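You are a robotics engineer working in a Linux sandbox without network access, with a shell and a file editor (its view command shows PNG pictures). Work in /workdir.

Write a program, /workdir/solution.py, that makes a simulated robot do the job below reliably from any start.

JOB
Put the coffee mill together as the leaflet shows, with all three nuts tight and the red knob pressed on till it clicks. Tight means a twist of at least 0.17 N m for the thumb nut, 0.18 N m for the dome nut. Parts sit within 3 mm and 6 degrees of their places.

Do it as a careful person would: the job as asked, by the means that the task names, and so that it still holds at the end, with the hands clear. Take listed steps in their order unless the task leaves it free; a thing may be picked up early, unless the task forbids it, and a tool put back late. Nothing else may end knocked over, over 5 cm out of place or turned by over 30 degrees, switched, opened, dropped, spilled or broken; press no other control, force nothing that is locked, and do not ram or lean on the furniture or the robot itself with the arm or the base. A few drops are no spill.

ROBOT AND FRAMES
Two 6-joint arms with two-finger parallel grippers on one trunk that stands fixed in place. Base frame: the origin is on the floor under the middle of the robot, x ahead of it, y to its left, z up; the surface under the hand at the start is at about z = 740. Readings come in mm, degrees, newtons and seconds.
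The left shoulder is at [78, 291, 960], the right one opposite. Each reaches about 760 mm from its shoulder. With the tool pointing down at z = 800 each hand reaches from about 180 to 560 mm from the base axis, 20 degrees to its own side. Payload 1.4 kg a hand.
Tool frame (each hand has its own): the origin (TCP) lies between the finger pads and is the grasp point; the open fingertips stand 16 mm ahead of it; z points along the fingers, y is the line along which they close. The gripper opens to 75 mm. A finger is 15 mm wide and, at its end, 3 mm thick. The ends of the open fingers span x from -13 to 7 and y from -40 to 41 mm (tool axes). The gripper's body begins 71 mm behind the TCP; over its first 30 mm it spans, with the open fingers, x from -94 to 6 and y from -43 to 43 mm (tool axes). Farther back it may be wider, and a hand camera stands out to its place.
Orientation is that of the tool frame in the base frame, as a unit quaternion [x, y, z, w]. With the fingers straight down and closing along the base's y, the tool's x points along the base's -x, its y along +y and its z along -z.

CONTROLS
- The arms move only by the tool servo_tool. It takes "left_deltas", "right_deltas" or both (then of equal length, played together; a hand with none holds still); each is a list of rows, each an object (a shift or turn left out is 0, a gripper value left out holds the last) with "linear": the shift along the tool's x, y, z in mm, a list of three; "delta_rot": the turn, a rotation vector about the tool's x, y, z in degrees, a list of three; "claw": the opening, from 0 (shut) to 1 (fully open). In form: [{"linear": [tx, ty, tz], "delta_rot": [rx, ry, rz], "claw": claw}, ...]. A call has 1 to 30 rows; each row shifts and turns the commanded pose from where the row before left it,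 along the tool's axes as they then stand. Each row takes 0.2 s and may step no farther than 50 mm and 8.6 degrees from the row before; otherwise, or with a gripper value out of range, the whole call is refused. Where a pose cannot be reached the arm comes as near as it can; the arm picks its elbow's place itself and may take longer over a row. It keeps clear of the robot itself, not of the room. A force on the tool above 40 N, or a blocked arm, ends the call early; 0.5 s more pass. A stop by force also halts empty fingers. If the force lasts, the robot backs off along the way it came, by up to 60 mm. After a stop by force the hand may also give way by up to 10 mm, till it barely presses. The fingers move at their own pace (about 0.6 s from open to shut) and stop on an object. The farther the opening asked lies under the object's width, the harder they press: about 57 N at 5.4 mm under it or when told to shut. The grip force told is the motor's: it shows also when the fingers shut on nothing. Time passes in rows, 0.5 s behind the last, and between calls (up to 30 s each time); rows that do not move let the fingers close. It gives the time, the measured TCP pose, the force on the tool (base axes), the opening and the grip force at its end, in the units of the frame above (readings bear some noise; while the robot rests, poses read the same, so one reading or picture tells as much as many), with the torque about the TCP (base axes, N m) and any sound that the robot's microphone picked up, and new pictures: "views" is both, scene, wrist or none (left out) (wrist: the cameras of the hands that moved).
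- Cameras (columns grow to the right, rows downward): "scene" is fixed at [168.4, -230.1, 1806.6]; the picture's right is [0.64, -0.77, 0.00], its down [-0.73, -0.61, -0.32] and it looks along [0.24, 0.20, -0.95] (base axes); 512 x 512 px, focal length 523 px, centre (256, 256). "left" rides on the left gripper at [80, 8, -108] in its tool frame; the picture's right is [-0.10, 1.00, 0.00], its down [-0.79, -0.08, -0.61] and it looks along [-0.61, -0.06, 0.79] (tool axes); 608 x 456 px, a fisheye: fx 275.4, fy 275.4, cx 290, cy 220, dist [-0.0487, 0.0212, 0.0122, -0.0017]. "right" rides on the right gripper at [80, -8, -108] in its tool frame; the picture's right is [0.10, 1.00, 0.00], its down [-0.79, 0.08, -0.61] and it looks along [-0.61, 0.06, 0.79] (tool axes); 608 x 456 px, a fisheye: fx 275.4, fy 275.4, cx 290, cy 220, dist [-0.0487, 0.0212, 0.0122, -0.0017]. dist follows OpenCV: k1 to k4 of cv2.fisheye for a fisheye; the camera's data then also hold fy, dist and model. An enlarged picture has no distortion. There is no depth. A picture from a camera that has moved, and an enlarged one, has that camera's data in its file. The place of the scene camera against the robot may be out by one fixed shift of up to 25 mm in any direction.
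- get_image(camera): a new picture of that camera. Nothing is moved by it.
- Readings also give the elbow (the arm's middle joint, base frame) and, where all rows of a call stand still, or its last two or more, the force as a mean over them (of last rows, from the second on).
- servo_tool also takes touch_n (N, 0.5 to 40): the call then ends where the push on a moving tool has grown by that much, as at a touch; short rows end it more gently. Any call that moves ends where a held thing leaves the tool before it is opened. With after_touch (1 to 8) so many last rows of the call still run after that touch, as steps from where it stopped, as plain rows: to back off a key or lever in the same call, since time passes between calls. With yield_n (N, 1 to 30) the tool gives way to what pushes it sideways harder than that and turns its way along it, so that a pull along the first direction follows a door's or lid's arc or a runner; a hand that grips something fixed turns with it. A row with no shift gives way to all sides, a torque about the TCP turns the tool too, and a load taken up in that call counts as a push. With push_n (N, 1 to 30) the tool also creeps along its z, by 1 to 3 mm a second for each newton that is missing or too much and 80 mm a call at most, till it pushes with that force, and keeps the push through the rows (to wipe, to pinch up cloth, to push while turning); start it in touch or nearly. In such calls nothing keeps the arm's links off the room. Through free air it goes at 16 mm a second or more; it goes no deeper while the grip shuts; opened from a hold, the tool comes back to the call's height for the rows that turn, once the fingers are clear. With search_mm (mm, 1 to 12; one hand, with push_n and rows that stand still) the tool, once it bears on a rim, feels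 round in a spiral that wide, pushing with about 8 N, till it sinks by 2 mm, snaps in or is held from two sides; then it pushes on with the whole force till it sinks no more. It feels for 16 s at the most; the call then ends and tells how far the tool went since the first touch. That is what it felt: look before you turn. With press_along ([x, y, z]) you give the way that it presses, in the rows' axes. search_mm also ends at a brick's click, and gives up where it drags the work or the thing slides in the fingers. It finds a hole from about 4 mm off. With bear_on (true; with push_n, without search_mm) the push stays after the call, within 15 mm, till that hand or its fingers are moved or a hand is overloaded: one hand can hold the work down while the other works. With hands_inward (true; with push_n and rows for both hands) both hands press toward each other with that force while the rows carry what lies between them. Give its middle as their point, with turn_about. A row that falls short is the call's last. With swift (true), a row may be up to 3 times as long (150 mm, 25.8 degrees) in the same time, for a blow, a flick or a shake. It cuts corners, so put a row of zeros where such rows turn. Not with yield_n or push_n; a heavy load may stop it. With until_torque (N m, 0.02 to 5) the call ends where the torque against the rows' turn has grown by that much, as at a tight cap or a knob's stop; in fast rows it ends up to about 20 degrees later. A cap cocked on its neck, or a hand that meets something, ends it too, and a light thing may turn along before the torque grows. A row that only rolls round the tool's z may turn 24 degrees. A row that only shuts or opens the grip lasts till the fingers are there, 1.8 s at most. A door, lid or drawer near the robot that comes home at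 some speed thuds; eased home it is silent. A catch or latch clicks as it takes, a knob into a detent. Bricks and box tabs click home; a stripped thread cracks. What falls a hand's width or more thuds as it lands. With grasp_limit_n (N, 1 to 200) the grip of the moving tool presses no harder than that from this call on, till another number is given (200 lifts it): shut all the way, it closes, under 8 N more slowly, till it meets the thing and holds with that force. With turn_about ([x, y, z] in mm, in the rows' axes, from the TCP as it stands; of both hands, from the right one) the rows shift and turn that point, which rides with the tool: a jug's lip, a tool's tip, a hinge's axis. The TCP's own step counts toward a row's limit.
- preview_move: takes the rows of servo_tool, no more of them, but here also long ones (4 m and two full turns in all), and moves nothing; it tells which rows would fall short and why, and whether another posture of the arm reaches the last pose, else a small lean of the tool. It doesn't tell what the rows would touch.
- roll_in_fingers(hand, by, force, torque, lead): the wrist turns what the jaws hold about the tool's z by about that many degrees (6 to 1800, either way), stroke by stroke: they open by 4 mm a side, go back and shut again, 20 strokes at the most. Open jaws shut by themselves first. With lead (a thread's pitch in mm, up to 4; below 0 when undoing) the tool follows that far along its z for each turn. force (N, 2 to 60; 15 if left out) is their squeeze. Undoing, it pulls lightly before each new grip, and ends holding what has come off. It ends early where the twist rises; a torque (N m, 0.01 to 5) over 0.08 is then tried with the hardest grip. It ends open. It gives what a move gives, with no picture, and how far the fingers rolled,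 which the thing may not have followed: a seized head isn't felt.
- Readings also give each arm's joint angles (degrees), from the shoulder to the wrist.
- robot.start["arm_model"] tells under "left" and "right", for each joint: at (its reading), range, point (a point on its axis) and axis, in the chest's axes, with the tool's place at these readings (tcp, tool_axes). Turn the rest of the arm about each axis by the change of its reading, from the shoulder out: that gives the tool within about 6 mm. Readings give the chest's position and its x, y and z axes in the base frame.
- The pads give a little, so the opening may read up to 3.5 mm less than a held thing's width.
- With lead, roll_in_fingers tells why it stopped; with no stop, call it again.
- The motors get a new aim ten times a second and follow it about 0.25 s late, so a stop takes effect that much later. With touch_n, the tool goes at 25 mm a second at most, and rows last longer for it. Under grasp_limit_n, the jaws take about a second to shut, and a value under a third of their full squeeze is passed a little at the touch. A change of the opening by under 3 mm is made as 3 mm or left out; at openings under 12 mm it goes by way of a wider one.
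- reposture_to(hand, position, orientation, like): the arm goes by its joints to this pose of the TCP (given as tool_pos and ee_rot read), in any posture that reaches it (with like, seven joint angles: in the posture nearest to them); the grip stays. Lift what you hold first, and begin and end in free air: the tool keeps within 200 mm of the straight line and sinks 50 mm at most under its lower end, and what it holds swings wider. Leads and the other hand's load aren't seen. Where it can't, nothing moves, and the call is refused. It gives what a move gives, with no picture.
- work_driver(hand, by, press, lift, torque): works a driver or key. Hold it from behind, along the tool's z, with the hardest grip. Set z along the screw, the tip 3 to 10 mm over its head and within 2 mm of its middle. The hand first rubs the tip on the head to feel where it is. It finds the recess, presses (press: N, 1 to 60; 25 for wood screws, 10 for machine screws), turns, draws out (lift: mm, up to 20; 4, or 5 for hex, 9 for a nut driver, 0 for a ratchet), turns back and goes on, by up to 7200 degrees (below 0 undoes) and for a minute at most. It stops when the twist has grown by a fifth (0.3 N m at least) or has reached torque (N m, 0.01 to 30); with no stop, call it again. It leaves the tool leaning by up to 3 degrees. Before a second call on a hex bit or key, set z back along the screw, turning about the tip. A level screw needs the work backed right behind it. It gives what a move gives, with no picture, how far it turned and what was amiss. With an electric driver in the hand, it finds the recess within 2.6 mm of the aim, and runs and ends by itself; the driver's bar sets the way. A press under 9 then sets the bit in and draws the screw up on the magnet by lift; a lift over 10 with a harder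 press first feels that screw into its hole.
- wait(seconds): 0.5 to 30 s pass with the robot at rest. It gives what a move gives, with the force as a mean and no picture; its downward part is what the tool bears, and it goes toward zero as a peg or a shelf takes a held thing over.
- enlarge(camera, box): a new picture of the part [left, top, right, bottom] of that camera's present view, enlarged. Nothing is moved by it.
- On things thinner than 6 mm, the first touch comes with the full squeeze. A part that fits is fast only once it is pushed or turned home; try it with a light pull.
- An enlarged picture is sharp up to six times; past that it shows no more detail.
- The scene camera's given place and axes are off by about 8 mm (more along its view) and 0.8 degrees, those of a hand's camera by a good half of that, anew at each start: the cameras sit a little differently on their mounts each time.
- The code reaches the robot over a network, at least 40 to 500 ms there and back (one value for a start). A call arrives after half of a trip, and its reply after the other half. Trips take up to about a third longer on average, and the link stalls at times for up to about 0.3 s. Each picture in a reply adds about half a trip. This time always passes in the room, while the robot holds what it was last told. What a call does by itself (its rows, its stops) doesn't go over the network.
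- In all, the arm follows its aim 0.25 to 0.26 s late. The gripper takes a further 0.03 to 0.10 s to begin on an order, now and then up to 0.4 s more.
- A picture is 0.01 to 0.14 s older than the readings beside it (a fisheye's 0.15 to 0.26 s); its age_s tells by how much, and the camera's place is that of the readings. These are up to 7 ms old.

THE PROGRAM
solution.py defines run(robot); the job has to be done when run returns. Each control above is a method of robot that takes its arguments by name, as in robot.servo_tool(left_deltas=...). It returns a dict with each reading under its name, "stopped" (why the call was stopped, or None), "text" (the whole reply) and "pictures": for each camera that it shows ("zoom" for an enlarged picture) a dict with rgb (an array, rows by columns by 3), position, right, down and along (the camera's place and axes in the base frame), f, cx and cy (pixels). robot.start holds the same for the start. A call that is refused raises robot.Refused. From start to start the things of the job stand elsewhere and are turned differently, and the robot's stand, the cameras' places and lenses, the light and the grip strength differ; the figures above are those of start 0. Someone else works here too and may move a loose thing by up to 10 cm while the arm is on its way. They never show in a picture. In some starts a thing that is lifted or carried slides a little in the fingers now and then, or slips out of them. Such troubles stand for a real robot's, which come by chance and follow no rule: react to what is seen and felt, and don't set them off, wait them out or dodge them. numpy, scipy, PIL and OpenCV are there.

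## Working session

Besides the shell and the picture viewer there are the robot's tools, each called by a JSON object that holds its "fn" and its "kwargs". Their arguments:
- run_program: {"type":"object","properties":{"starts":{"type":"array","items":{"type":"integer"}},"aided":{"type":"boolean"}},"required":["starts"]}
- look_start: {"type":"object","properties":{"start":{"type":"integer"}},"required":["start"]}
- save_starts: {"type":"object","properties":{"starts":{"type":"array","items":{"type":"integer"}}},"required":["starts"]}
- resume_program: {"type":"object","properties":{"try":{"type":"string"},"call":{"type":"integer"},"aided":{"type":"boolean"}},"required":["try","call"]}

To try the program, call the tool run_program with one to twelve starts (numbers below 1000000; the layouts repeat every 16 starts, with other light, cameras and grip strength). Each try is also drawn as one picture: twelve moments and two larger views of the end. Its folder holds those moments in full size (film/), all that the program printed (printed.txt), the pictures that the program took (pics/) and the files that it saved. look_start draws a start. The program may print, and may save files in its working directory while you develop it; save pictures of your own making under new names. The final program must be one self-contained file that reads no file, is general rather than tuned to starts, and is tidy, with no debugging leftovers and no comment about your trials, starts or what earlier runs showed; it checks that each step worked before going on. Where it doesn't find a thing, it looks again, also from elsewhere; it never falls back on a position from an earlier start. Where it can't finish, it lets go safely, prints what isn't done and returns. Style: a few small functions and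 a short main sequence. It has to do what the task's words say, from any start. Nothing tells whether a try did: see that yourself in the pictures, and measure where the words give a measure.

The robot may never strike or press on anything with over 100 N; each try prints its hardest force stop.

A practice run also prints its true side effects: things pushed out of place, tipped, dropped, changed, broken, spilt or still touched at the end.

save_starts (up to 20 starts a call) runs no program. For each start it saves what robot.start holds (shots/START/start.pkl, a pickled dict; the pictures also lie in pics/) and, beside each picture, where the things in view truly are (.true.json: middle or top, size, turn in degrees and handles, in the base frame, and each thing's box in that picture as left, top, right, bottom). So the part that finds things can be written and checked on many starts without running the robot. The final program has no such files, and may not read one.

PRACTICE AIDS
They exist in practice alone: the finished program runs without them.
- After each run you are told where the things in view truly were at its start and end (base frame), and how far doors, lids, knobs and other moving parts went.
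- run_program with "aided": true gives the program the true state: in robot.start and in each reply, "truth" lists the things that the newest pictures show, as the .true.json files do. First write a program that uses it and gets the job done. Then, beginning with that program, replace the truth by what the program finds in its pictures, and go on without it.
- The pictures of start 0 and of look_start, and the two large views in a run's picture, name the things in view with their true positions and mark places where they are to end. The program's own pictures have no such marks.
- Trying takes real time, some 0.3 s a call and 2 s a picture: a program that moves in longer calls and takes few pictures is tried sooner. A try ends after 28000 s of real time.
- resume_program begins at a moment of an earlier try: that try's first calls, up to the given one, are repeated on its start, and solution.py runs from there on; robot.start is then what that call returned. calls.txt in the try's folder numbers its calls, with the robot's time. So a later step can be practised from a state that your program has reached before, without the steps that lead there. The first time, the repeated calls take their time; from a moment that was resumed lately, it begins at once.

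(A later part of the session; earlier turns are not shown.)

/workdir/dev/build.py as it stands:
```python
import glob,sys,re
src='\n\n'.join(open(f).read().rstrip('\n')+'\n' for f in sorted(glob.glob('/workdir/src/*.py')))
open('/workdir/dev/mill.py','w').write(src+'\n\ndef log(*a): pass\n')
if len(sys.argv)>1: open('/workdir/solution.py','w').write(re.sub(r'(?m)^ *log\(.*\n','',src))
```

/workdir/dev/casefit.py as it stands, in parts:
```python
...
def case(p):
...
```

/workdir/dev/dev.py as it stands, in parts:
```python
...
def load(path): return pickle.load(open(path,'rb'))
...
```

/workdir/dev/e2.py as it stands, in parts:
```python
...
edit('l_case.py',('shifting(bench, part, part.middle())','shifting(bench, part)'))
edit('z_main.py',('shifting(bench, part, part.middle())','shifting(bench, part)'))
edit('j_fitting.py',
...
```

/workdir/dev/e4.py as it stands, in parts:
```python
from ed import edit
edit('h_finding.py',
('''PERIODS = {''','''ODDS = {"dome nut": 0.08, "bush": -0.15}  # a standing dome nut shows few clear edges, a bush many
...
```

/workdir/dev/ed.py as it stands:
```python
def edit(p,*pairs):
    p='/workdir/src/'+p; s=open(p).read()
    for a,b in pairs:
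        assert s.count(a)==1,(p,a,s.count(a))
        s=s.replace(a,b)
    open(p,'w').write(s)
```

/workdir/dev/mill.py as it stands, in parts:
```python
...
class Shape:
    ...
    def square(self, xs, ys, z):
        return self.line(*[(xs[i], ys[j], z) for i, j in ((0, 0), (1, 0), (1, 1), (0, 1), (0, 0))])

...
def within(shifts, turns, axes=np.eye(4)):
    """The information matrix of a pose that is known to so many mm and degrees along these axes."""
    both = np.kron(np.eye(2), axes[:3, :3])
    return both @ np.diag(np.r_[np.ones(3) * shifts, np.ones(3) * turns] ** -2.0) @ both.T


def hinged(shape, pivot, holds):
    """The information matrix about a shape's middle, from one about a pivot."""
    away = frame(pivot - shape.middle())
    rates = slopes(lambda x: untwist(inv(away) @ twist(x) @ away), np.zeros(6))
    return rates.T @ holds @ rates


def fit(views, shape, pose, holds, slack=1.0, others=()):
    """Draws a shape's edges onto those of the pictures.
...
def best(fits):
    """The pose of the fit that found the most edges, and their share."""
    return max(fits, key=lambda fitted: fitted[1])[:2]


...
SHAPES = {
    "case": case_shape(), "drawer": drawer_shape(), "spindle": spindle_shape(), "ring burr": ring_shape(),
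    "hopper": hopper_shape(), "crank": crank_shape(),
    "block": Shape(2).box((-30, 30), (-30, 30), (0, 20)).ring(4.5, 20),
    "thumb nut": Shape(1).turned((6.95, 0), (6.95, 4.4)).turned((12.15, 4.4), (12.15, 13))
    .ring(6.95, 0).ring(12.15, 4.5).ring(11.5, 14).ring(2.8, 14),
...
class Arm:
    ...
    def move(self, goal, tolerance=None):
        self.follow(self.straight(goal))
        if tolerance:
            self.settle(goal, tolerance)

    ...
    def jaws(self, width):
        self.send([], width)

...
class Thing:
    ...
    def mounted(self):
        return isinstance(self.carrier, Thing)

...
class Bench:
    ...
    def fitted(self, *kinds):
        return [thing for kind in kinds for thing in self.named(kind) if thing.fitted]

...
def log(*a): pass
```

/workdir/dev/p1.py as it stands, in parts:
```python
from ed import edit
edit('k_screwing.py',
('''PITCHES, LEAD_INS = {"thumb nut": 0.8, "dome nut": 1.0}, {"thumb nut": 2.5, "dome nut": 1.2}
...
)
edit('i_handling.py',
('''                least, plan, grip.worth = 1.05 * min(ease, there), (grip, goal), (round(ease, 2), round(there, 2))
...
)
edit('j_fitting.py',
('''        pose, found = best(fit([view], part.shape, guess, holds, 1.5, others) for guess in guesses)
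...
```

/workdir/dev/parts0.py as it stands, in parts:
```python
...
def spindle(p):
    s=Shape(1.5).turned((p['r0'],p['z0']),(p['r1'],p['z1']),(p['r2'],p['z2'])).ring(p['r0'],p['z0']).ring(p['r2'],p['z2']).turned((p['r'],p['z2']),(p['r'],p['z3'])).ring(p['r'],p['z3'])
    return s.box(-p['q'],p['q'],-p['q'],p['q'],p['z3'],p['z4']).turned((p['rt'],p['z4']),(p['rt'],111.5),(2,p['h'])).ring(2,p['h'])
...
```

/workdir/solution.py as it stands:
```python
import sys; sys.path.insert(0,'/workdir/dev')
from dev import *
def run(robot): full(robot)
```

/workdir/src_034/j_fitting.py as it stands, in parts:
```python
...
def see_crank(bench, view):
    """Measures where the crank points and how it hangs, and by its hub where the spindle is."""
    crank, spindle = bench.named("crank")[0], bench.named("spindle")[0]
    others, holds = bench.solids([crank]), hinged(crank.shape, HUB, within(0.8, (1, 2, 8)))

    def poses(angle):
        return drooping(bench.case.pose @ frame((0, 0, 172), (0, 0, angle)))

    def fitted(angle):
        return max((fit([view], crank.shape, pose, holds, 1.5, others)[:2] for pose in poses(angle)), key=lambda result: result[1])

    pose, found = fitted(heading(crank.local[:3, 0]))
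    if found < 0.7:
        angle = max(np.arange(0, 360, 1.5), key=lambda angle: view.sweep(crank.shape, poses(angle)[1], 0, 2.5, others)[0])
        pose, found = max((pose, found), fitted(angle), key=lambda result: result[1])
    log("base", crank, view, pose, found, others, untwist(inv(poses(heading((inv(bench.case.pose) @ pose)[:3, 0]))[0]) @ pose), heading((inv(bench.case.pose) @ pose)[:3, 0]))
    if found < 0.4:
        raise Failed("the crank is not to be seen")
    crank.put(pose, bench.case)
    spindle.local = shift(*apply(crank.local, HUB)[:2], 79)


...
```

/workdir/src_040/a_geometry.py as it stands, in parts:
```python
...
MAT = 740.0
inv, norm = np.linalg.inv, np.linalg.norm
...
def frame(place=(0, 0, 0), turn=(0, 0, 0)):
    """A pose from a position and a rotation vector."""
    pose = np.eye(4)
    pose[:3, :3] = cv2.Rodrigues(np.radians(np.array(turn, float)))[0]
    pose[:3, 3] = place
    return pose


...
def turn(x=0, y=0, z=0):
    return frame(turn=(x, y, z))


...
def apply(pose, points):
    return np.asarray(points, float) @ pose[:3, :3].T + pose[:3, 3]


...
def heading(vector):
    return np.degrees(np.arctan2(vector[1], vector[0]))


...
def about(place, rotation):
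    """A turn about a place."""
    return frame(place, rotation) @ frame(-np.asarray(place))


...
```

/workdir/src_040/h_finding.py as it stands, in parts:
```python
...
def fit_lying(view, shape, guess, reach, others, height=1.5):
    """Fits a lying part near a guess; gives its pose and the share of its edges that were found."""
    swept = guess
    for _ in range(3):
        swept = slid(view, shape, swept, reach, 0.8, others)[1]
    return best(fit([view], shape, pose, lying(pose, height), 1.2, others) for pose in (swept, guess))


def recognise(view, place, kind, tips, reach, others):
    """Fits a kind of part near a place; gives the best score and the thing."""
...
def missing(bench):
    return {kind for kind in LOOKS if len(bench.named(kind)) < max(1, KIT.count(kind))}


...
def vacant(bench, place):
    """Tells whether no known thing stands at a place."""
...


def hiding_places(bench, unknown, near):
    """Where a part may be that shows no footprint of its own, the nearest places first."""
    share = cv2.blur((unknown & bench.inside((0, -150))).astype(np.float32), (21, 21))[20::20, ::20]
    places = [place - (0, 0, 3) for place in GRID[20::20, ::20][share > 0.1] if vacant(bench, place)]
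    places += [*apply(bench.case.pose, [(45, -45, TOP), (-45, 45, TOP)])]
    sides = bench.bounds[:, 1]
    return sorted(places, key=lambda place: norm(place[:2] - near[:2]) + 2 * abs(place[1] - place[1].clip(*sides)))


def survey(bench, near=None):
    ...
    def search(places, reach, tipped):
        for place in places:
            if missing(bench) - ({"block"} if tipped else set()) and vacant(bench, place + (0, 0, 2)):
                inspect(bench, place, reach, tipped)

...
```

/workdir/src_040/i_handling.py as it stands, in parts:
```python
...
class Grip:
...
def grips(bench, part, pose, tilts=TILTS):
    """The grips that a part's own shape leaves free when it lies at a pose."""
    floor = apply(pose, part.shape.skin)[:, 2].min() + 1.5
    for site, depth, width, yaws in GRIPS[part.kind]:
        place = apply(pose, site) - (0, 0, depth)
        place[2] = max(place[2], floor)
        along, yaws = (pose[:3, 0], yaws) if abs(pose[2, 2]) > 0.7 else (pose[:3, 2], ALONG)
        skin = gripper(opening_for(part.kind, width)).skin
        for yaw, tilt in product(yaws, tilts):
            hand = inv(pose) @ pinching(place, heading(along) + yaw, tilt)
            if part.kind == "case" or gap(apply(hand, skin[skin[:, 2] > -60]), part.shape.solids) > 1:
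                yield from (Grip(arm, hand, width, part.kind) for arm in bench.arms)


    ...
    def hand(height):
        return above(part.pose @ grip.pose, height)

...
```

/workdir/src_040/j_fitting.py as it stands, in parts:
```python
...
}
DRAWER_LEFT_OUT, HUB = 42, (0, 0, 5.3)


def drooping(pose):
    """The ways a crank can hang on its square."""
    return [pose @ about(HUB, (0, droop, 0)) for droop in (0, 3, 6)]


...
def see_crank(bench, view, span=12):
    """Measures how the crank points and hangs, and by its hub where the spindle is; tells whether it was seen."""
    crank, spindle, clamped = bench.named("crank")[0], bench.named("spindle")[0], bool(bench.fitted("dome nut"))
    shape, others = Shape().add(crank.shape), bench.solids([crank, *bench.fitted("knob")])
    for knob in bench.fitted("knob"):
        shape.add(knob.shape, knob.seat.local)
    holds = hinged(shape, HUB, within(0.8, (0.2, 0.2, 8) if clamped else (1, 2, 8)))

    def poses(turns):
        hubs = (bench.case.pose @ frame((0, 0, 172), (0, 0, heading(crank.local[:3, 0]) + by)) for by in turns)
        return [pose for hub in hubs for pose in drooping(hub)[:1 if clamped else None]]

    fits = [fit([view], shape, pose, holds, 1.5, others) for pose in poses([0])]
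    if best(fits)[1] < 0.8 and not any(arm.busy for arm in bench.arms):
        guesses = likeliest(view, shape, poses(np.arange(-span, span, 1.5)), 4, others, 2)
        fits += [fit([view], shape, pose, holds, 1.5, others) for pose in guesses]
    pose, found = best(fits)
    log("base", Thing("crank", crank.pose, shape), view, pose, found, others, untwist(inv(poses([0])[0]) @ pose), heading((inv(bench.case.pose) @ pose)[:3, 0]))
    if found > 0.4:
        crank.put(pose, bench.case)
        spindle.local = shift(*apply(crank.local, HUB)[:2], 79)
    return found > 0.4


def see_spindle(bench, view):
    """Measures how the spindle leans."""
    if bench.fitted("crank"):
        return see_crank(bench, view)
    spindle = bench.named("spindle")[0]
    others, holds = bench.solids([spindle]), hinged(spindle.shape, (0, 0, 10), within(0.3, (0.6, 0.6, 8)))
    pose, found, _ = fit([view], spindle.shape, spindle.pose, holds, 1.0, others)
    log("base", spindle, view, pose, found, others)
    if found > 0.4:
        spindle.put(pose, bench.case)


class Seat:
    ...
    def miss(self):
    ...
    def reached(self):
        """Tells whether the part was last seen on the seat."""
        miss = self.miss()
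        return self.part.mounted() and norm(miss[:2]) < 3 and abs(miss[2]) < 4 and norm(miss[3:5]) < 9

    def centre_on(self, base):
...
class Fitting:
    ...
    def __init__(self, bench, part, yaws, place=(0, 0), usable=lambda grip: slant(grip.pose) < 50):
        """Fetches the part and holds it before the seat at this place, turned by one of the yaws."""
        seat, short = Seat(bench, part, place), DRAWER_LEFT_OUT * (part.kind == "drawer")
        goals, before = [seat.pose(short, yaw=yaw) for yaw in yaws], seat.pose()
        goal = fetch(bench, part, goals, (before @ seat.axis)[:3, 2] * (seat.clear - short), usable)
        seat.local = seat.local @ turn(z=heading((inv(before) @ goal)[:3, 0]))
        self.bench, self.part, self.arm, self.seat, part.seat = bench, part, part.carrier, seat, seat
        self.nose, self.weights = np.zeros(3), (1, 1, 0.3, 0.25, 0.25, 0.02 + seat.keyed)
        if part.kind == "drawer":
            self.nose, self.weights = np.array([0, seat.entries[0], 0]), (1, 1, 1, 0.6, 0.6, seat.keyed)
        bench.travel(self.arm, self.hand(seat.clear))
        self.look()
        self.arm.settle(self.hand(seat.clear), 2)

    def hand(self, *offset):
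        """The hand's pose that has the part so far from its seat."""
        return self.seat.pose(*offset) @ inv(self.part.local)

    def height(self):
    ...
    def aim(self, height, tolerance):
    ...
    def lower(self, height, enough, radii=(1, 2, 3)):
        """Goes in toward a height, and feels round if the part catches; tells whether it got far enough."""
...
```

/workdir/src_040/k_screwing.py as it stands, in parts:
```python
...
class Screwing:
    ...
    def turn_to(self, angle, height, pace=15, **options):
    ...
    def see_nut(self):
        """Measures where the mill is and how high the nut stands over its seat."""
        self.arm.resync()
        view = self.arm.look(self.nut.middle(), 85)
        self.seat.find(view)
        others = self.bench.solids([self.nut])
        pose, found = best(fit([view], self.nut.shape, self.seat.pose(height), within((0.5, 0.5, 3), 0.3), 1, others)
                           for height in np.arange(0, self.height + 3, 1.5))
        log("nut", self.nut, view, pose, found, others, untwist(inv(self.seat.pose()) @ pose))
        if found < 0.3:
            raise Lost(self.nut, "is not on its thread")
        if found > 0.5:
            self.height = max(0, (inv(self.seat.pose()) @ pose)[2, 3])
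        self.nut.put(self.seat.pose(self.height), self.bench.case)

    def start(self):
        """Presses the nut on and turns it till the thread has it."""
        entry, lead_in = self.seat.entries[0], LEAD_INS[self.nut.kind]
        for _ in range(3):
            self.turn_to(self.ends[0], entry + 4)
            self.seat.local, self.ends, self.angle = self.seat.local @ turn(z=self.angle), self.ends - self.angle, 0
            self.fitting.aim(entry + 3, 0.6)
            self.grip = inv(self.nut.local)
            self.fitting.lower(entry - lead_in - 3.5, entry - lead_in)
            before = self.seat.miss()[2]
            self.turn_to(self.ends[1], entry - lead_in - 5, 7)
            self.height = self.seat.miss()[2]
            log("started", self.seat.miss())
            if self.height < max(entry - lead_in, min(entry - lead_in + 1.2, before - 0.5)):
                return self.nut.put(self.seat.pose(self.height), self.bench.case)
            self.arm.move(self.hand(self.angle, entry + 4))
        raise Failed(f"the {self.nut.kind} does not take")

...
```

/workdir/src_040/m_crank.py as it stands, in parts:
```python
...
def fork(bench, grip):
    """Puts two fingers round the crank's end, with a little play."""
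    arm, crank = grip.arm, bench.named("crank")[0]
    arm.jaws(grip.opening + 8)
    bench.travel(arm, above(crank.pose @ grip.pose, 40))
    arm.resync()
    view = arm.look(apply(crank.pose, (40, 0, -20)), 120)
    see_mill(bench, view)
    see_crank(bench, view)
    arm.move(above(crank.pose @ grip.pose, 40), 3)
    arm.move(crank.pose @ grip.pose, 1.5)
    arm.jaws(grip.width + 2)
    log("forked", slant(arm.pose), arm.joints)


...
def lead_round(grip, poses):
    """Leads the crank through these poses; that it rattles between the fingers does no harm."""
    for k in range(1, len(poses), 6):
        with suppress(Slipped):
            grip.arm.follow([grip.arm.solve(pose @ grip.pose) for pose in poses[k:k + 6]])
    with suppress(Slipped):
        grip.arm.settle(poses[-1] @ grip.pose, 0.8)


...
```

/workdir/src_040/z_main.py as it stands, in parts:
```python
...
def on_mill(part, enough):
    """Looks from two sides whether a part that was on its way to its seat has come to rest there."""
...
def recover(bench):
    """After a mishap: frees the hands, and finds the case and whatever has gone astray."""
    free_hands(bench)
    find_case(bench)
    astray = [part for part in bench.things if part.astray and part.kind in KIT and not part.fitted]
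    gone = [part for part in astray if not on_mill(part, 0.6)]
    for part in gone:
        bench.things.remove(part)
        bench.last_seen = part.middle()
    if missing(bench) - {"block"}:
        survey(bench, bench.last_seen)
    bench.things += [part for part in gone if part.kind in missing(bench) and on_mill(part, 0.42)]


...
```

```bash
cd /workdir; rm -rf src_040b; cp -r src src_040b; cd dev; python - <<'E'
from ed import edit
edit('j_fitting.py',
('''DRAWER_LEFT_OUT, HUB = 42, (0, 0, 5.3)


def drooping(pose):
    """The ways a crank can hang on its square."""
    return [pose @ about(HUB, (0, droop, 0)) for droop in (0, 3, 6)]
''','''# where a part is aimed, one try after the other: along and across the way it slid off at the first
PECKS = ((0, 0), (-1.5, 0), (-1, 1.2), (-1, -1.2), (1.2, 0), (-2.7, 0), (0, 2.2), (0, -2.2))
DRAWER_LEFT_OUT, HUB, SPINDLE_FOOT = 42, (0, 0, 5.3), (0, 0, -83)  # the last two as seen from the crank


def drooping(pose, clamped=False):
    """The ways a crank can hang on its square or, once it is clamped, lean with the spindle."""
    pivot, most = (SPINDLE_FOOT, 1.4) if clamped else (HUB, 6)
    return [pose @ about(pivot, (0, droop, 0)) for droop in (0, most / 2, most)]
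'''),
('''    holds = hinged(shape, HUB, within(0.8, (0.2, 0.2, 8) if clamped else (1, 2, 8)))
''','''    holds = hinged(shape, HUB, within(0.8, (1, 2, 8)))
    if clamped:
        holds = hinged(shape, SPINDLE_FOOT, within(0.3, (0.6, 0.6, 8)))
'''),
('''drooping(hub)[:1 if clamped else None]]''','''drooping(hub, clamped)]'''),
('''    log("base", spindle, view, pose, found, others)
    if found > 0.4:
''','''    if found < 0.7:
        plumb = bench.case.pose @ frame((0, 0, 79), (0, 0, heading(spindle.local[:3, 0])))
        leans = (plumb @ about((0, 0, 10), (x, y, 0)) for x, y in product((-1, 0, 1), repeat=2))
        fits = [fit([view], spindle.shape, guess, holds, 1.0, others) for guess in leans]
        pose, found = best([(pose, found + 0.05), *fits])
    log("base", spindle, view, pose, found, others)
    if found > 0.55:
'''),
('''        miss = self.miss()
        return self.part.mounted() and norm(miss[:2]) < 3 and abs(miss[2]) < 4 and norm(miss[3:5]) < 9
''','''        miss, aside = self.miss(), 6 if self.part.kind == "knob" else 3
        return self.part.mounted() and norm(miss[:2]) < aside and abs(miss[2]) < 4 and norm(miss[3:5]) < 9
'''),
('''        self.nose, self.weights = np.zeros(3), (1, 1, 0.3, 0.25, 0.25, 0.02 + seat.keyed)
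''','''        self.nose, self.aside, self.weights = np.zeros(3), np.zeros(2), (1, 1, 0.3, 0.25, 0.25, 0.02 + seat.keyed)
'''),
('''    def hand(self, *offset):
        """The hand's pose that has the part so far from its seat."""
        return self.seat.pose(*offset) @ inv(self.part.local)
''','''    def hand(self, height, x=0, y=0):
        """The hand's pose that has the part so far from its seat."""
        return self.seat.pose(height, *self.aside + (x, y)) @ inv(self.part.local)
'''),
('''        for _ in range(3):
            self.arm.move(self.hand(entry + 4))
            self.aim(entry + 3, 0.6)
            if self.lower(entry - depth, entry - depth / 2):
                return
''','''        """Finds the way in; where the part bears on a rim, it is lifted and aimed a little aside."""
        drift = np.eye(2)
        for peck in PECKS:
            self.aside = drift @ peck
            self.arm.move(self.hand(entry + 4))
            self.aim(entry + 3, 0.6)
            if self.lower(entry - depth, entry - depth / 2):
                self.aside = np.zeros(2)
                return
            if not any(peck):
                drift = turn(z=heading(self.seat.miss()[:2]))[:2, :2]
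'''))
edit('k_screwing.py',
('''        if found < 0.3:
''','''        if found < (0.45 if self.nut.kind == "thumb nut" else 0.3):
'''),
('''        for _ in range(3):
            self.turn_to(self.ends[0], entry + 4)
''','''        for _ in range(4):
            self.turn_to(self.ends[0], entry + 4)
'''),
('''            before = self.seat.miss()[2]
''',''),
('''            if self.height < max(entry - lead_in, min(entry - lead_in + 1.2, before - 0.5)):
                return self.nut.put(self.seat.pose(self.height), self.bench.case)
''','''            if self.height < entry - lead_in - 0.6:
                return self.nut.put(self.seat.pose(self.height), self.bench.case)
            self.turn_to(self.ends[0], self.height, 7)
'''))
edit('z_main.py',
('''    bench.things += [part for part in gone if part.kind in missing(bench) and on_mill(part, 0.42)]
''','''    unseen = missing(bench) - {"thumb nut"}  # the hopper's bare ear looks too like that one
    bench.things += [part for part in gone if part.kind in unseen and on_mill(part, 0.42)]
'''))
edit('h_finding.py',
('''[(45, -45, TOP), (-45, 45, TOP)])]''','''[(x, y, TOP) for x, y in product((-48, 0, 48), repeat=2) if x != y])]'''),
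('''vacant(bench, place + (0, 0, 2))''','''vacant(bench, place + (0, 0, 8))'''))
edit('i_handling.py',
('''    floor = apply(pose, part.shape.skin)[:, 2].min() + 1.5
''','''    floor = apply(pose, part.shape.skin)[:, 2].min() + 1.5
    floor += 2.5 * (floor > MAT + 50 and not part.mounted())  # it has fallen onto the case
'''))
E
grep -n "def heading" -A4 ../src/a_geometry.py; grep -n "\.hand(" ../src/l_case.py ../src/m_crank.py ../src/k_screwing.py | grep -i fitting; cat ../src/l_case.py | sed -n 100,194p
```

```text
70:def heading(vector):
71-    return np.degrees(np.arctan2(vector[1], vector[0]))
72-
73-
74-def lean(pose):
../src/m_crank.py:29:        fitting.arm.move(fitting.hand(13))
../src/m_crank.py:31:        fitting.arm.move(fitting.hand(13), 1.5)
    start = level(case.pose)
    steps = int(norm(untwist(inv(start) @ stop) / (10, 10, 10, 4, 4, 4))) + 1
    arm.move(above(start @ inv(case.local), 14))
    arm.follow([arm.solve(above(between(start, stop, k / steps) @ inv(case.local), 14)) for k in range(1, steps + 1)])
    log("skimmed", untwist(inv(stop) @ case.pose))
    arm.move(above(stop @ inv(case.local), 5))
    arm.load = NO_LOAD
    arm.move(above(stop @ inv(case.local), 2))
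    log("lowered", untwist(inv(stop) @ case.pose))
    let_go(arm, case, hover(case))
    see_mill(bench, arm.look(case.middle(), 140))


def find_case(bench):
    """Looks for the case where it was, and then all round there."""
    case = bench.case
    view = bench.watch(case.middle(), 170, [case, *bench.carried(case)])
    now = on_mat(*case.pose[:2, 3], heading(case.pose[:3, 0]))
    case.put(now)
    pose, found, _ = see_case(view, now, bench.solids([case]))
    if found < 0.6:
        view = view.arm.look()
        guesses = [shift(x, y) @ now @ turn(z=yaw)
                   for x, y, yaw in product((-70, 0, 70), (-70, 0, 70), range(-40, 41, 8))]
        case.put(seek(view, CASE, guesses, 45, within(15, 3), tries=8, slack=3)[0])
        view = bench.watch(case.middle(), 170, [case, *bench.carried(case)])
        pose, found, _ = see_case(view, case.pose, bench.solids([case]))
    log("case", case, view, pose, found, [])
    case.put(now if found < 0.5 else pose)
    if found < 0.5:
        raise Failed("the case was not found")


def stand_case(bench, lane):
    """Clears the ground that is needed and moves the case, till it stands well."""
    for _ in range(5):
        goal, blocking = stand_for(bench, lane)
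        stand = bench.case.pose if goal is None else goal
        blocking += [part for part in hemmed_in(bench, stand) if part not in blocking]
        log("stand", stand[:2, 3], heading(stand[:3, 0]), goal is None, [thing.kind for thing in blocking])
        later = stand if awkwardness(stand) < 1.8 else on_mat(300, 0, heading(stand[:3, 0]))
        bench.reserved = footprint(zone(level(bench.case.pose), stand, lane) + zone(stand, later, False), 20)
        for part in sorted(blocking, key=lambda part: -norm(part.middle() - bench.case.middle())):
            carry(bench, part, shifting(bench, part))
        if goal is None:
            return
        skim(bench, goal)
    raise Failed("the case does not come to stand well")


def push_home(bench, drawer):
    """Pushes the drawer in by its pull, with the shut fingers."""
    home = bench.case.pose @ DRAWER_HOME
    _, ahead, higher = apply(inv(home) @ drawer.pose, PULL) - PULL
    out = 9 - ahead
    push = max(pushes(bench), key=lambda push: push.ease(bench, home, -out * home[:3, 1], [drawer])
               * (1.2 if norm(push.arm.pose[:3, 3] - home[:3, 3]) < 200 else 1))
    arm = push.arm

    def hand(out, up=0):
        return bench.case.pose @ DRAWER_HOME @ shift(0, -out, up) @ push.pose

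    log("push", arm.side, slant(push.pose), heading(push.pose[:3, 1]) - 90)
    arm.jaws(0)
    bench.travel(arm, hand(out, 25))
    see_mill(bench, arm.look(bench.case.middle(), 140))
    arm.move(hand(out, 0.7 * higher), 1.5)
    arm.follow(arm.straight(hand(-8), step=6))
    log("pushed", untwist(inv(hand(0)) @ arm.pose), arm.reply[arm.side + "_contact_force"])
    arm.move(hand(12))
    drawer.put(bench.case.pose @ DRAWER_HOME, bench.case)
    bench.travel(arm, raised(arm, arm.joints, 100))


def shut_drawer(bench, drawer):
    """Looks at the drawer in the case, and pushes it till it is home."""
    drawer.seat.local = DRAWER_HOME
    for tolerance in (1.5, 2, 2.5, 2.5, 2.8):
        drawer.seat.watch(70, 0.5)
        if drawer.seat.miss()[2] < tolerance:
            return
        push_home(bench, drawer)
    raise Failed("the drawer does not go home")


def insert_drawer(bench, drawer):
    if drawer.carrier is None or drawer.seat.miss()[2] > 90:
        stand_case(bench, True)
        bench.reserved[:] = False
        fitting = Fitting(bench, drawer, [0], (0, -62))
        fitting.enter(fitting.seat.entries[0], 16)
        fitting.look()
        fitting.slide(DRAWER_LEFT_OUT)
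        let_go(fitting.arm, drawer, (0, 0, 30), bench.case)
    shut_drawer(bench, drawer)
```

```bash
cd /workdir/dev; python - <<'E'
from ed import edit
edit('h_finding.py',
('''    places += [*apply(bench.case.pose, [(x, y, TOP) for x, y in product((-48, 0, 48), repeat=2) if x != y])]
''','''    if bench.fitted("drawer"):
        places += [apply(bench.case.pose, (x, y, TOP)) for x, y in product((-48, 0, 48), repeat=2) if x != y]
'''))
E
grep -h "!!" ../runs/040_start*/log.txt ../runs/038_start*/log.txt | grep -v "does not go in\|is not on the mill" | cut -c1-200; grep -B8 "fork jaws" ../runs/040_start*/log.txt | cut -c20-200
```

```text
[130] !! the drawer is not where it was <assemble insert_drawer __init__ fetch pick_up take approach locate>
[717] !! the left arm can't reach there <assemble mount enter lower move follow>
[752] !! the dome nut is not where it was <assemble screw_dome_nut __init__ __init__ fetch pick_up take approach locate>
[912] !! the left arm was held up: stopped in row 1 (left hand): the held thing left the tool; the commanded pose is now the measured one <assemble mount_knob turn_crank fork jaws send>
[1121] !! the knob did not click home <assemble mount_knob>
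[1130] !! the knob did not click home <assemble mount_knob>
[1139] !! the knob did not click home <assemble mount_knob>
[1148] !! the knob did not click home <assemble mount_knob>
[1157] !! the knob did not click home <assemble mount_knob>
[291] !! the hopper is not where it was <assemble <lambda> mount __init__ fetch pick_up take approach locate>
[642] !! the thumb nut is not on its thread <assemble screw_thumb_nut finish run_down see_nut>
[98] !! the thumb nut is not where it was <assemble insert_drawer stand_case carry pick_up take approach locate>
[267] !! the left arm can't reach there <assemble <lambda> mount __init__ fetch pick_up take approach move follow>
[298] !! the ring burr is not where it was <assemble <lambda> mount __init__ fetch pick_up take approach locate>
[825] !! the right arm can't reach there <assemble screw_dome_nut __init__ __init__ fetch carry set_down travel>
[382] !! the thumb nut is not where it was <assemble screw_thumb_nut __init__ __init__ fetch carry pick_up take approach locate>
[1143] !! the crank does not take the square <assemble mount_crank>
[1425] !! the knob is not where it was <assemble mount_knob __init__ fetch carry set_down locate>
[589] !! the bush is not where it was <assemble mount_bush mount __init__ fetch pick_up take approach locate>
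[256] !! the right arm can't reach there <assemble mount_spindle mount leave let_go move follow>
[350] !! the left arm was held up: stopped in row 5 (left hand): the held thing left the tool; the commanded pose is now the measured one <assemble screw_thumb_nut __init__ __init__ fetch pick_up move
[558] !! the right arm was held up: stopped in row 5 (right hand): the held thing left the tool; the commanded pose is now the measured one <assemble screw_thumb_nut __init__ __init__ fetch carry pick
[121] !! the thumb nut is not where it was <assemble insert_drawer stand_case carry pick_up take approach locate>
[821] !! the right arm was held up: stopped in row 6 (right hand): the held thing left the tool; the commanded pose is now the measured one <assemble screw_dome_nut __init__ __init__ travel follow sen
[942] !! the right hand has caught on something <assemble screw_dome_nut finish tighten settle>
[1014] !! the right hand has caught on something <assemble screw_dome_nut finish tighten settle>
[1019] !! the right arm can't reach there <free_hands withdraw move follow>
[1216] !! the knob is not where it was <assemble mount_knob __init__ fetch pick_up take approach locate>
[829] !! the left arm was held up: stopped in row 1 (right hand): the held thing left the tool; the commanded pose is now the measured one <assemble screw_dome_nut finish turn_to follow send>
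[806] !! the left arm was held up: stopped in row 1 (right hand): the held thing left the tool; the commanded pose is now the measured one <assemble screw_dome_nut finish turn_to follow send>
[227] !! the ring burr is not where it was <assemble <lambda> mount __init__ fetch pick_up take approach locate>
[964] !! the right arm was held up: stopped in row 1 (right hand): the held thing left the tool; the commanded pose is now the measured one <assemble mount_knob __init__ fetch carry set_down travel fo
[929] !! the knob lies where no grip serves <assemble mount_knob __init__ fetch carry>
[958] !! the knob lies where no grip serves <assemble mount_knob __init__ fetch carry>
[987] !! the knob lies where no grip serves <assemble mount_knob __init__ fetch carry>
[1016] !! the knob lies where no grip serves <assemble mount_knob __init__ fetch carry>
[1045] !! the knob lies where no grip serves <assemble mount_knob __init__ fetch carry>
[1074] !! the knob lies where no grip serves <assemble mount_knob __init__ fetch carry>
[722] !! the dome nut is not where it was <assemble screw_dome_nut __init__ __init__ fetch carry set_down locate>
[875] !! the right arm was held up: stopped in row 3 (right hand): the force on the tool passed its limit at 40 N (the readings are from after the stop); the commanded pose is now the measured one <as
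[471] !! the case is not where it was <assemble screw_thumb_nut finish see_nut find see_mill>
[509] !! the case is not where it was <assemble screw_thumb_nut finish see_nut find see_mill>
[1001] !! the right arm was held up: out of reach <assemble mount_knob turn_crank watch_crank watch travel follow send>
[665] !! the lid is not where it was <assemble mount __init__ fetch pick_up take approach locate>
[245] !! the left arm can't reach there <assemble <lambda> mount __init__ fetch pick_up take approach settle move follow>
[257] !! the left arm can't reach there <assemble <lambda> mount __init__ fetch pick_up take approach move follow>
[596] !! the left arm can't reach there <assemble mount_bush mount __init__ fetch pick_up take approach move follow>
[904] !! the knob is not where it was <assemble mount_knob __init__ fetch pick_up take approach locate>
[975] !! the knob is not where it was <assemble mount_knob __init__ fetch pick_up take approach locate>
[1012] !! the knob is not where it was <assemble mount_knob __init__ fetch pick_up take approach locate>
/log.txt-== checkpoint 11 901
/log.txt-== done dome nut clock 1811.7
/log.txt-[904] refit mill #260 found 0.79 moved [-0.6  1.5  0.7 -0.3 -0.5  0.1] at [283.5 -20.3 740.6] lean 0.3
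/log.txt-[904] base crank #261 found 0.83 moved [-3.  14.3  4.8 -1.  -6.9 20.1] at [284.1 -20.5 912.4] lean 0.3 [ 0.49  0.02 -0.15 -0.01  0.   20.13] -91.11549550614367
/log.txt-[904] crank -91.12 91.12
/log.txt-[908] refit mill #262 found 0.85 moved [ 1.4  0.3 -0.4 -0.4  0.  -0.2] at [282.  -20.3 740.2] lean 0.6
/log.txt-[908] base crank #263 found 0.84 moved [0.3 0.  0.  0.  0.  0. ] at [282.7 -21.3 912.1] lean 0.6 [ 0.75 -0.15 -0.11  0.02  0.02  0.04] -91.0764226057538
/log.txt-Held up: the left arm was held up: stopped in row 1 (left hand): the held thing left the tool; the commanded pose is now the measured one.
/log.txt:[912] !! the left arm was held up: stopped in row 1 (left hand): the held thing left the tool; the commanded pose is now the measured one <assemble mount_knob turn_crank fo
```

```bash
cd /workdir/dev; python - <<'E'
from ed import edit
edit('m_crank.py',
('''    arm.jaws(grip.width + 2)
''','''    with suppress(Slipped):
        arm.jaws(grip.width + 2)
'''))
E
python build.py; (python mock.py '(13,)' c > m13.txt 2>&1 &) ; cat > ck2.py <<'E'
from rep import *
import pickle, mill, copy
mill.log=lambda*a:None
D=pickle.load(open('ck.pkl','rb'))
shape=SHAPES['crank']
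for key,(vs,others) in D.items():
    s=''
    for n,y,v in vs:
        p0=frame((0,0,172),(0,0,y))
        p,f=best(fit([v],shape,g,hinged(shape,SPINDLE_FOOT,within(0.3,(0.6,0.6,8))),1.5,others) for g in drooping(p0,True))
        q=apply(p,(82,0,25)); s+=f' {norm(q[:2]):.1f}/{q[2]:.1f}({f*100:.0f})'
    print(key,s)
E
python ck2.py; python sq2.py | cut -c1-80 | grep "58\|51\|60\|34\|42"; sleep 75; cat m13.txt
```

```text
('040_start53', 919)  81.8/197.2(79) 82.1/196.9(79) 84.3/195.3(73) 84.4/195.2(75) 84.5/195.1(74) 84.4/195.2(76) 84.1/195.5(77) 83.9/195.7(76) 84.0/195.4(74) 82.7/196.6(81) 84.3/195.2(71) 81.7/197.2(54) 84.4/195.2(69) 82.0/197.0(54) 84.9/194.7(68) 82.7/196.5(55) 84.1/195.4(80) 83.8/195.9(71) 84.2/195.4(69)
('040_start51', 1204)  82.1/196.9(81) 82.9/196.3(67) 82.8/196.4(68) 82.9/196.2(60) 83.7/195.7(67) 83.6/195.8(60) 83.4/196.0(67) 83.8/195.7(73) 83.9/195.5(72) 82.8/196.4(74) 82.8/196.4(62) 82.9/196.3(66) 82.9/196.3(60) 82.9/196.3(63) 83.8/195.6(65) 83.8/195.6(68) 83.0/196.3(67)
('040_start51', 1365)  83.2/196.1(75) 82.2/196.8(62) 82.2/196.9(54) 82.2/196.8(53) 83.0/196.2(58) 82.4/196.7(60) 82.4/196.6(57) 82.6/196.6(75) 82.9/196.3(67) 83.5/195.8(63) 83.5/195.8(63) 83.1/196.1(63) 84.1/195.4(66) 84.0/195.4(64) 84.1/195.3(62) 84.5/195.0(64) 84.3/195.2(76) 83.8/195.7(73) 83.8/195.6(68) 84.1/195.4(70) 84.1/195.3(67) 84.0/195.5(68)
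('040_start58', 1030)  82.7/196.5(77) 82.7/196.4(78) 83.4/196.0(77) 83.3/196.0(80) 82.6/196.6(76) 82.6/196.5(79) 83.0/196.3(83) 84.1/195.3(82) 83.3/196.0(75) 83.5/195.9(75) 84.7/195.0(71)
('040_start48', 900)  82.3/196.8(80) 82.4/196.7(82) 82.3/196.8(78) 83.4/195.9(75) 82.9/196.3(72) 83.0/196.2(76) 83.2/196.0(78) 83.5/195.8(74)
('040_start57', 1000)  82.0/197.0(77) 83.7/195.7(68) 84.6/195.0(66) 82.8/196.4(62) 82.4/196.7(64) 83.1/196.2(76) 83.5/195.8(67)
038_start34 | 616 | 0.00 sq 0.88 yaw  86.3 tip [ 0.4 -0.3] t 0.4 | 0.86 sq 0.88 
038_start42 | 634 | 0.00 sq 0.83 yaw  61.7 tip [ 0.8 -0.6] t 0.5 | 0.61 sq 0.88 
038_start43 | 834 | 0.00 sq 0.87 yaw  32.6 tip [ 0.2 -0.1] t 0.0 | 0.85 sq 0.87 
040_start51 | 894 | 0.00 sq 0.90 yaw  78.6 tip [-0.9 -0.6] t 0.5 | 0.84 sq 0.90 
040_start53 | 734 | 0.00 sq 0.88 yaw  61.6 tip [ 0.3 -0.2] t 0.1 | 0.86 sq 0.88 
040_start58 | 739 | 0.00 sq 0.86 yaw  82.2 tip [-1.2 -1. ] t 0.5 | 0.66 sq 0.86 
040_start60 | 1000 | 0.00 sq 0.86 yaw  83.9 tip [0.4 0.3] t 0.1 | 0.85 sq 0.86 y
040_start60 | 1063 | 0.00 sq 0.89 yaw  85.5 tip [-0.2 -0.2] t 0.0 | 0.86 sq 0.89
040_start60 | 1160 | 0.00 sq 0.87 yaw   0.1 tip [ 0.  -0.3] t 0.0 | 0.88 sq 0.87
13 STAND[399 161]31[] skim/l0x1 STAND[399 160]31=[] drawe/l16 push/r8^-61 STAND[399 160]31=[] spind/l24 ring /l24 hoppe/l8 thumb/l0 <110> carry:thumb nut/l24>24@[370 315] thumb/l0 <90> bush/l16 lid/l0 colla/l40 crank/l0 hold0.53 crank-60 fork14^-2 dome /l0 route3!0.31 fork86^58 <235> crank121 fork14^-13 knob/l48 | sim 796 cpu 105
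```

```bash
cd /workdir; ls runs/040_start48 | head -30; head -5 runs/040_start48/calls.txt; python dev/build.py x; wc solution.py; grep -c "log(" solution.py; grep -n "log(" solution.py; python -m pyflakes solution.py 2>&1 | head; awk 'length>120' solution.py; head -30 solution.py; df -h /workdir | tail -1
```

```text
0.pkl
1.pkl
10.pkl
11.pkl
12.pkl
2.pkl
3.pkl
4.pkl
5.pkl
6.pkl
7.pkl
8.pkl
9.pkl
calls.txt
film
film.png
joints.txt
log.txt
pics
printed.txt
solution.py
v
1 3.8 s servo_tool
2 6.7 s servo_tool
3 8.1 s servo_tool
4 8.2 s get_image
5 10.9 s servo_tool
  2583  14863 120500 solution.py
2
293:        image = cv2.GaussianBlur(np.log(self.rgb.astype(np.float32) + 20), (0, 0), 1.0)
412:    for width in [*np.geomspace(widest, 1.5, int(np.log(widest) * 2.5) + 1), 1.5]:
python3.13: No module named pyflakes
"""Puts the coffee mill together in the order of its leaflet.

Parts are found by fitting their outlines to the hand cameras' pictures. Sightings of the case
calibrate the arms, and every step is looked at before the next one begins. Units: mm, degrees, N.
"""
from contextlib import suppress
from functools import cache
from itertools import compress, islice, product

import cv2
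import numpy as np
from scipy.spatial import ConvexHull
from scipy.spatial.transform import Rotation

MAT = 740.0
inv, norm = np.linalg.inv, np.linalg.norm


class Failed(Exception):
    """A step did not work."""


class Slipped(Failed):
    """What the fingers held has left them."""


# ---------------------------------------------------------------- geometry

def unit(v):
    return v / (norm(v, axis=-1, keepdims=True) + 1e-12)
/dev/vda        252G   11G   72G  13% /
```

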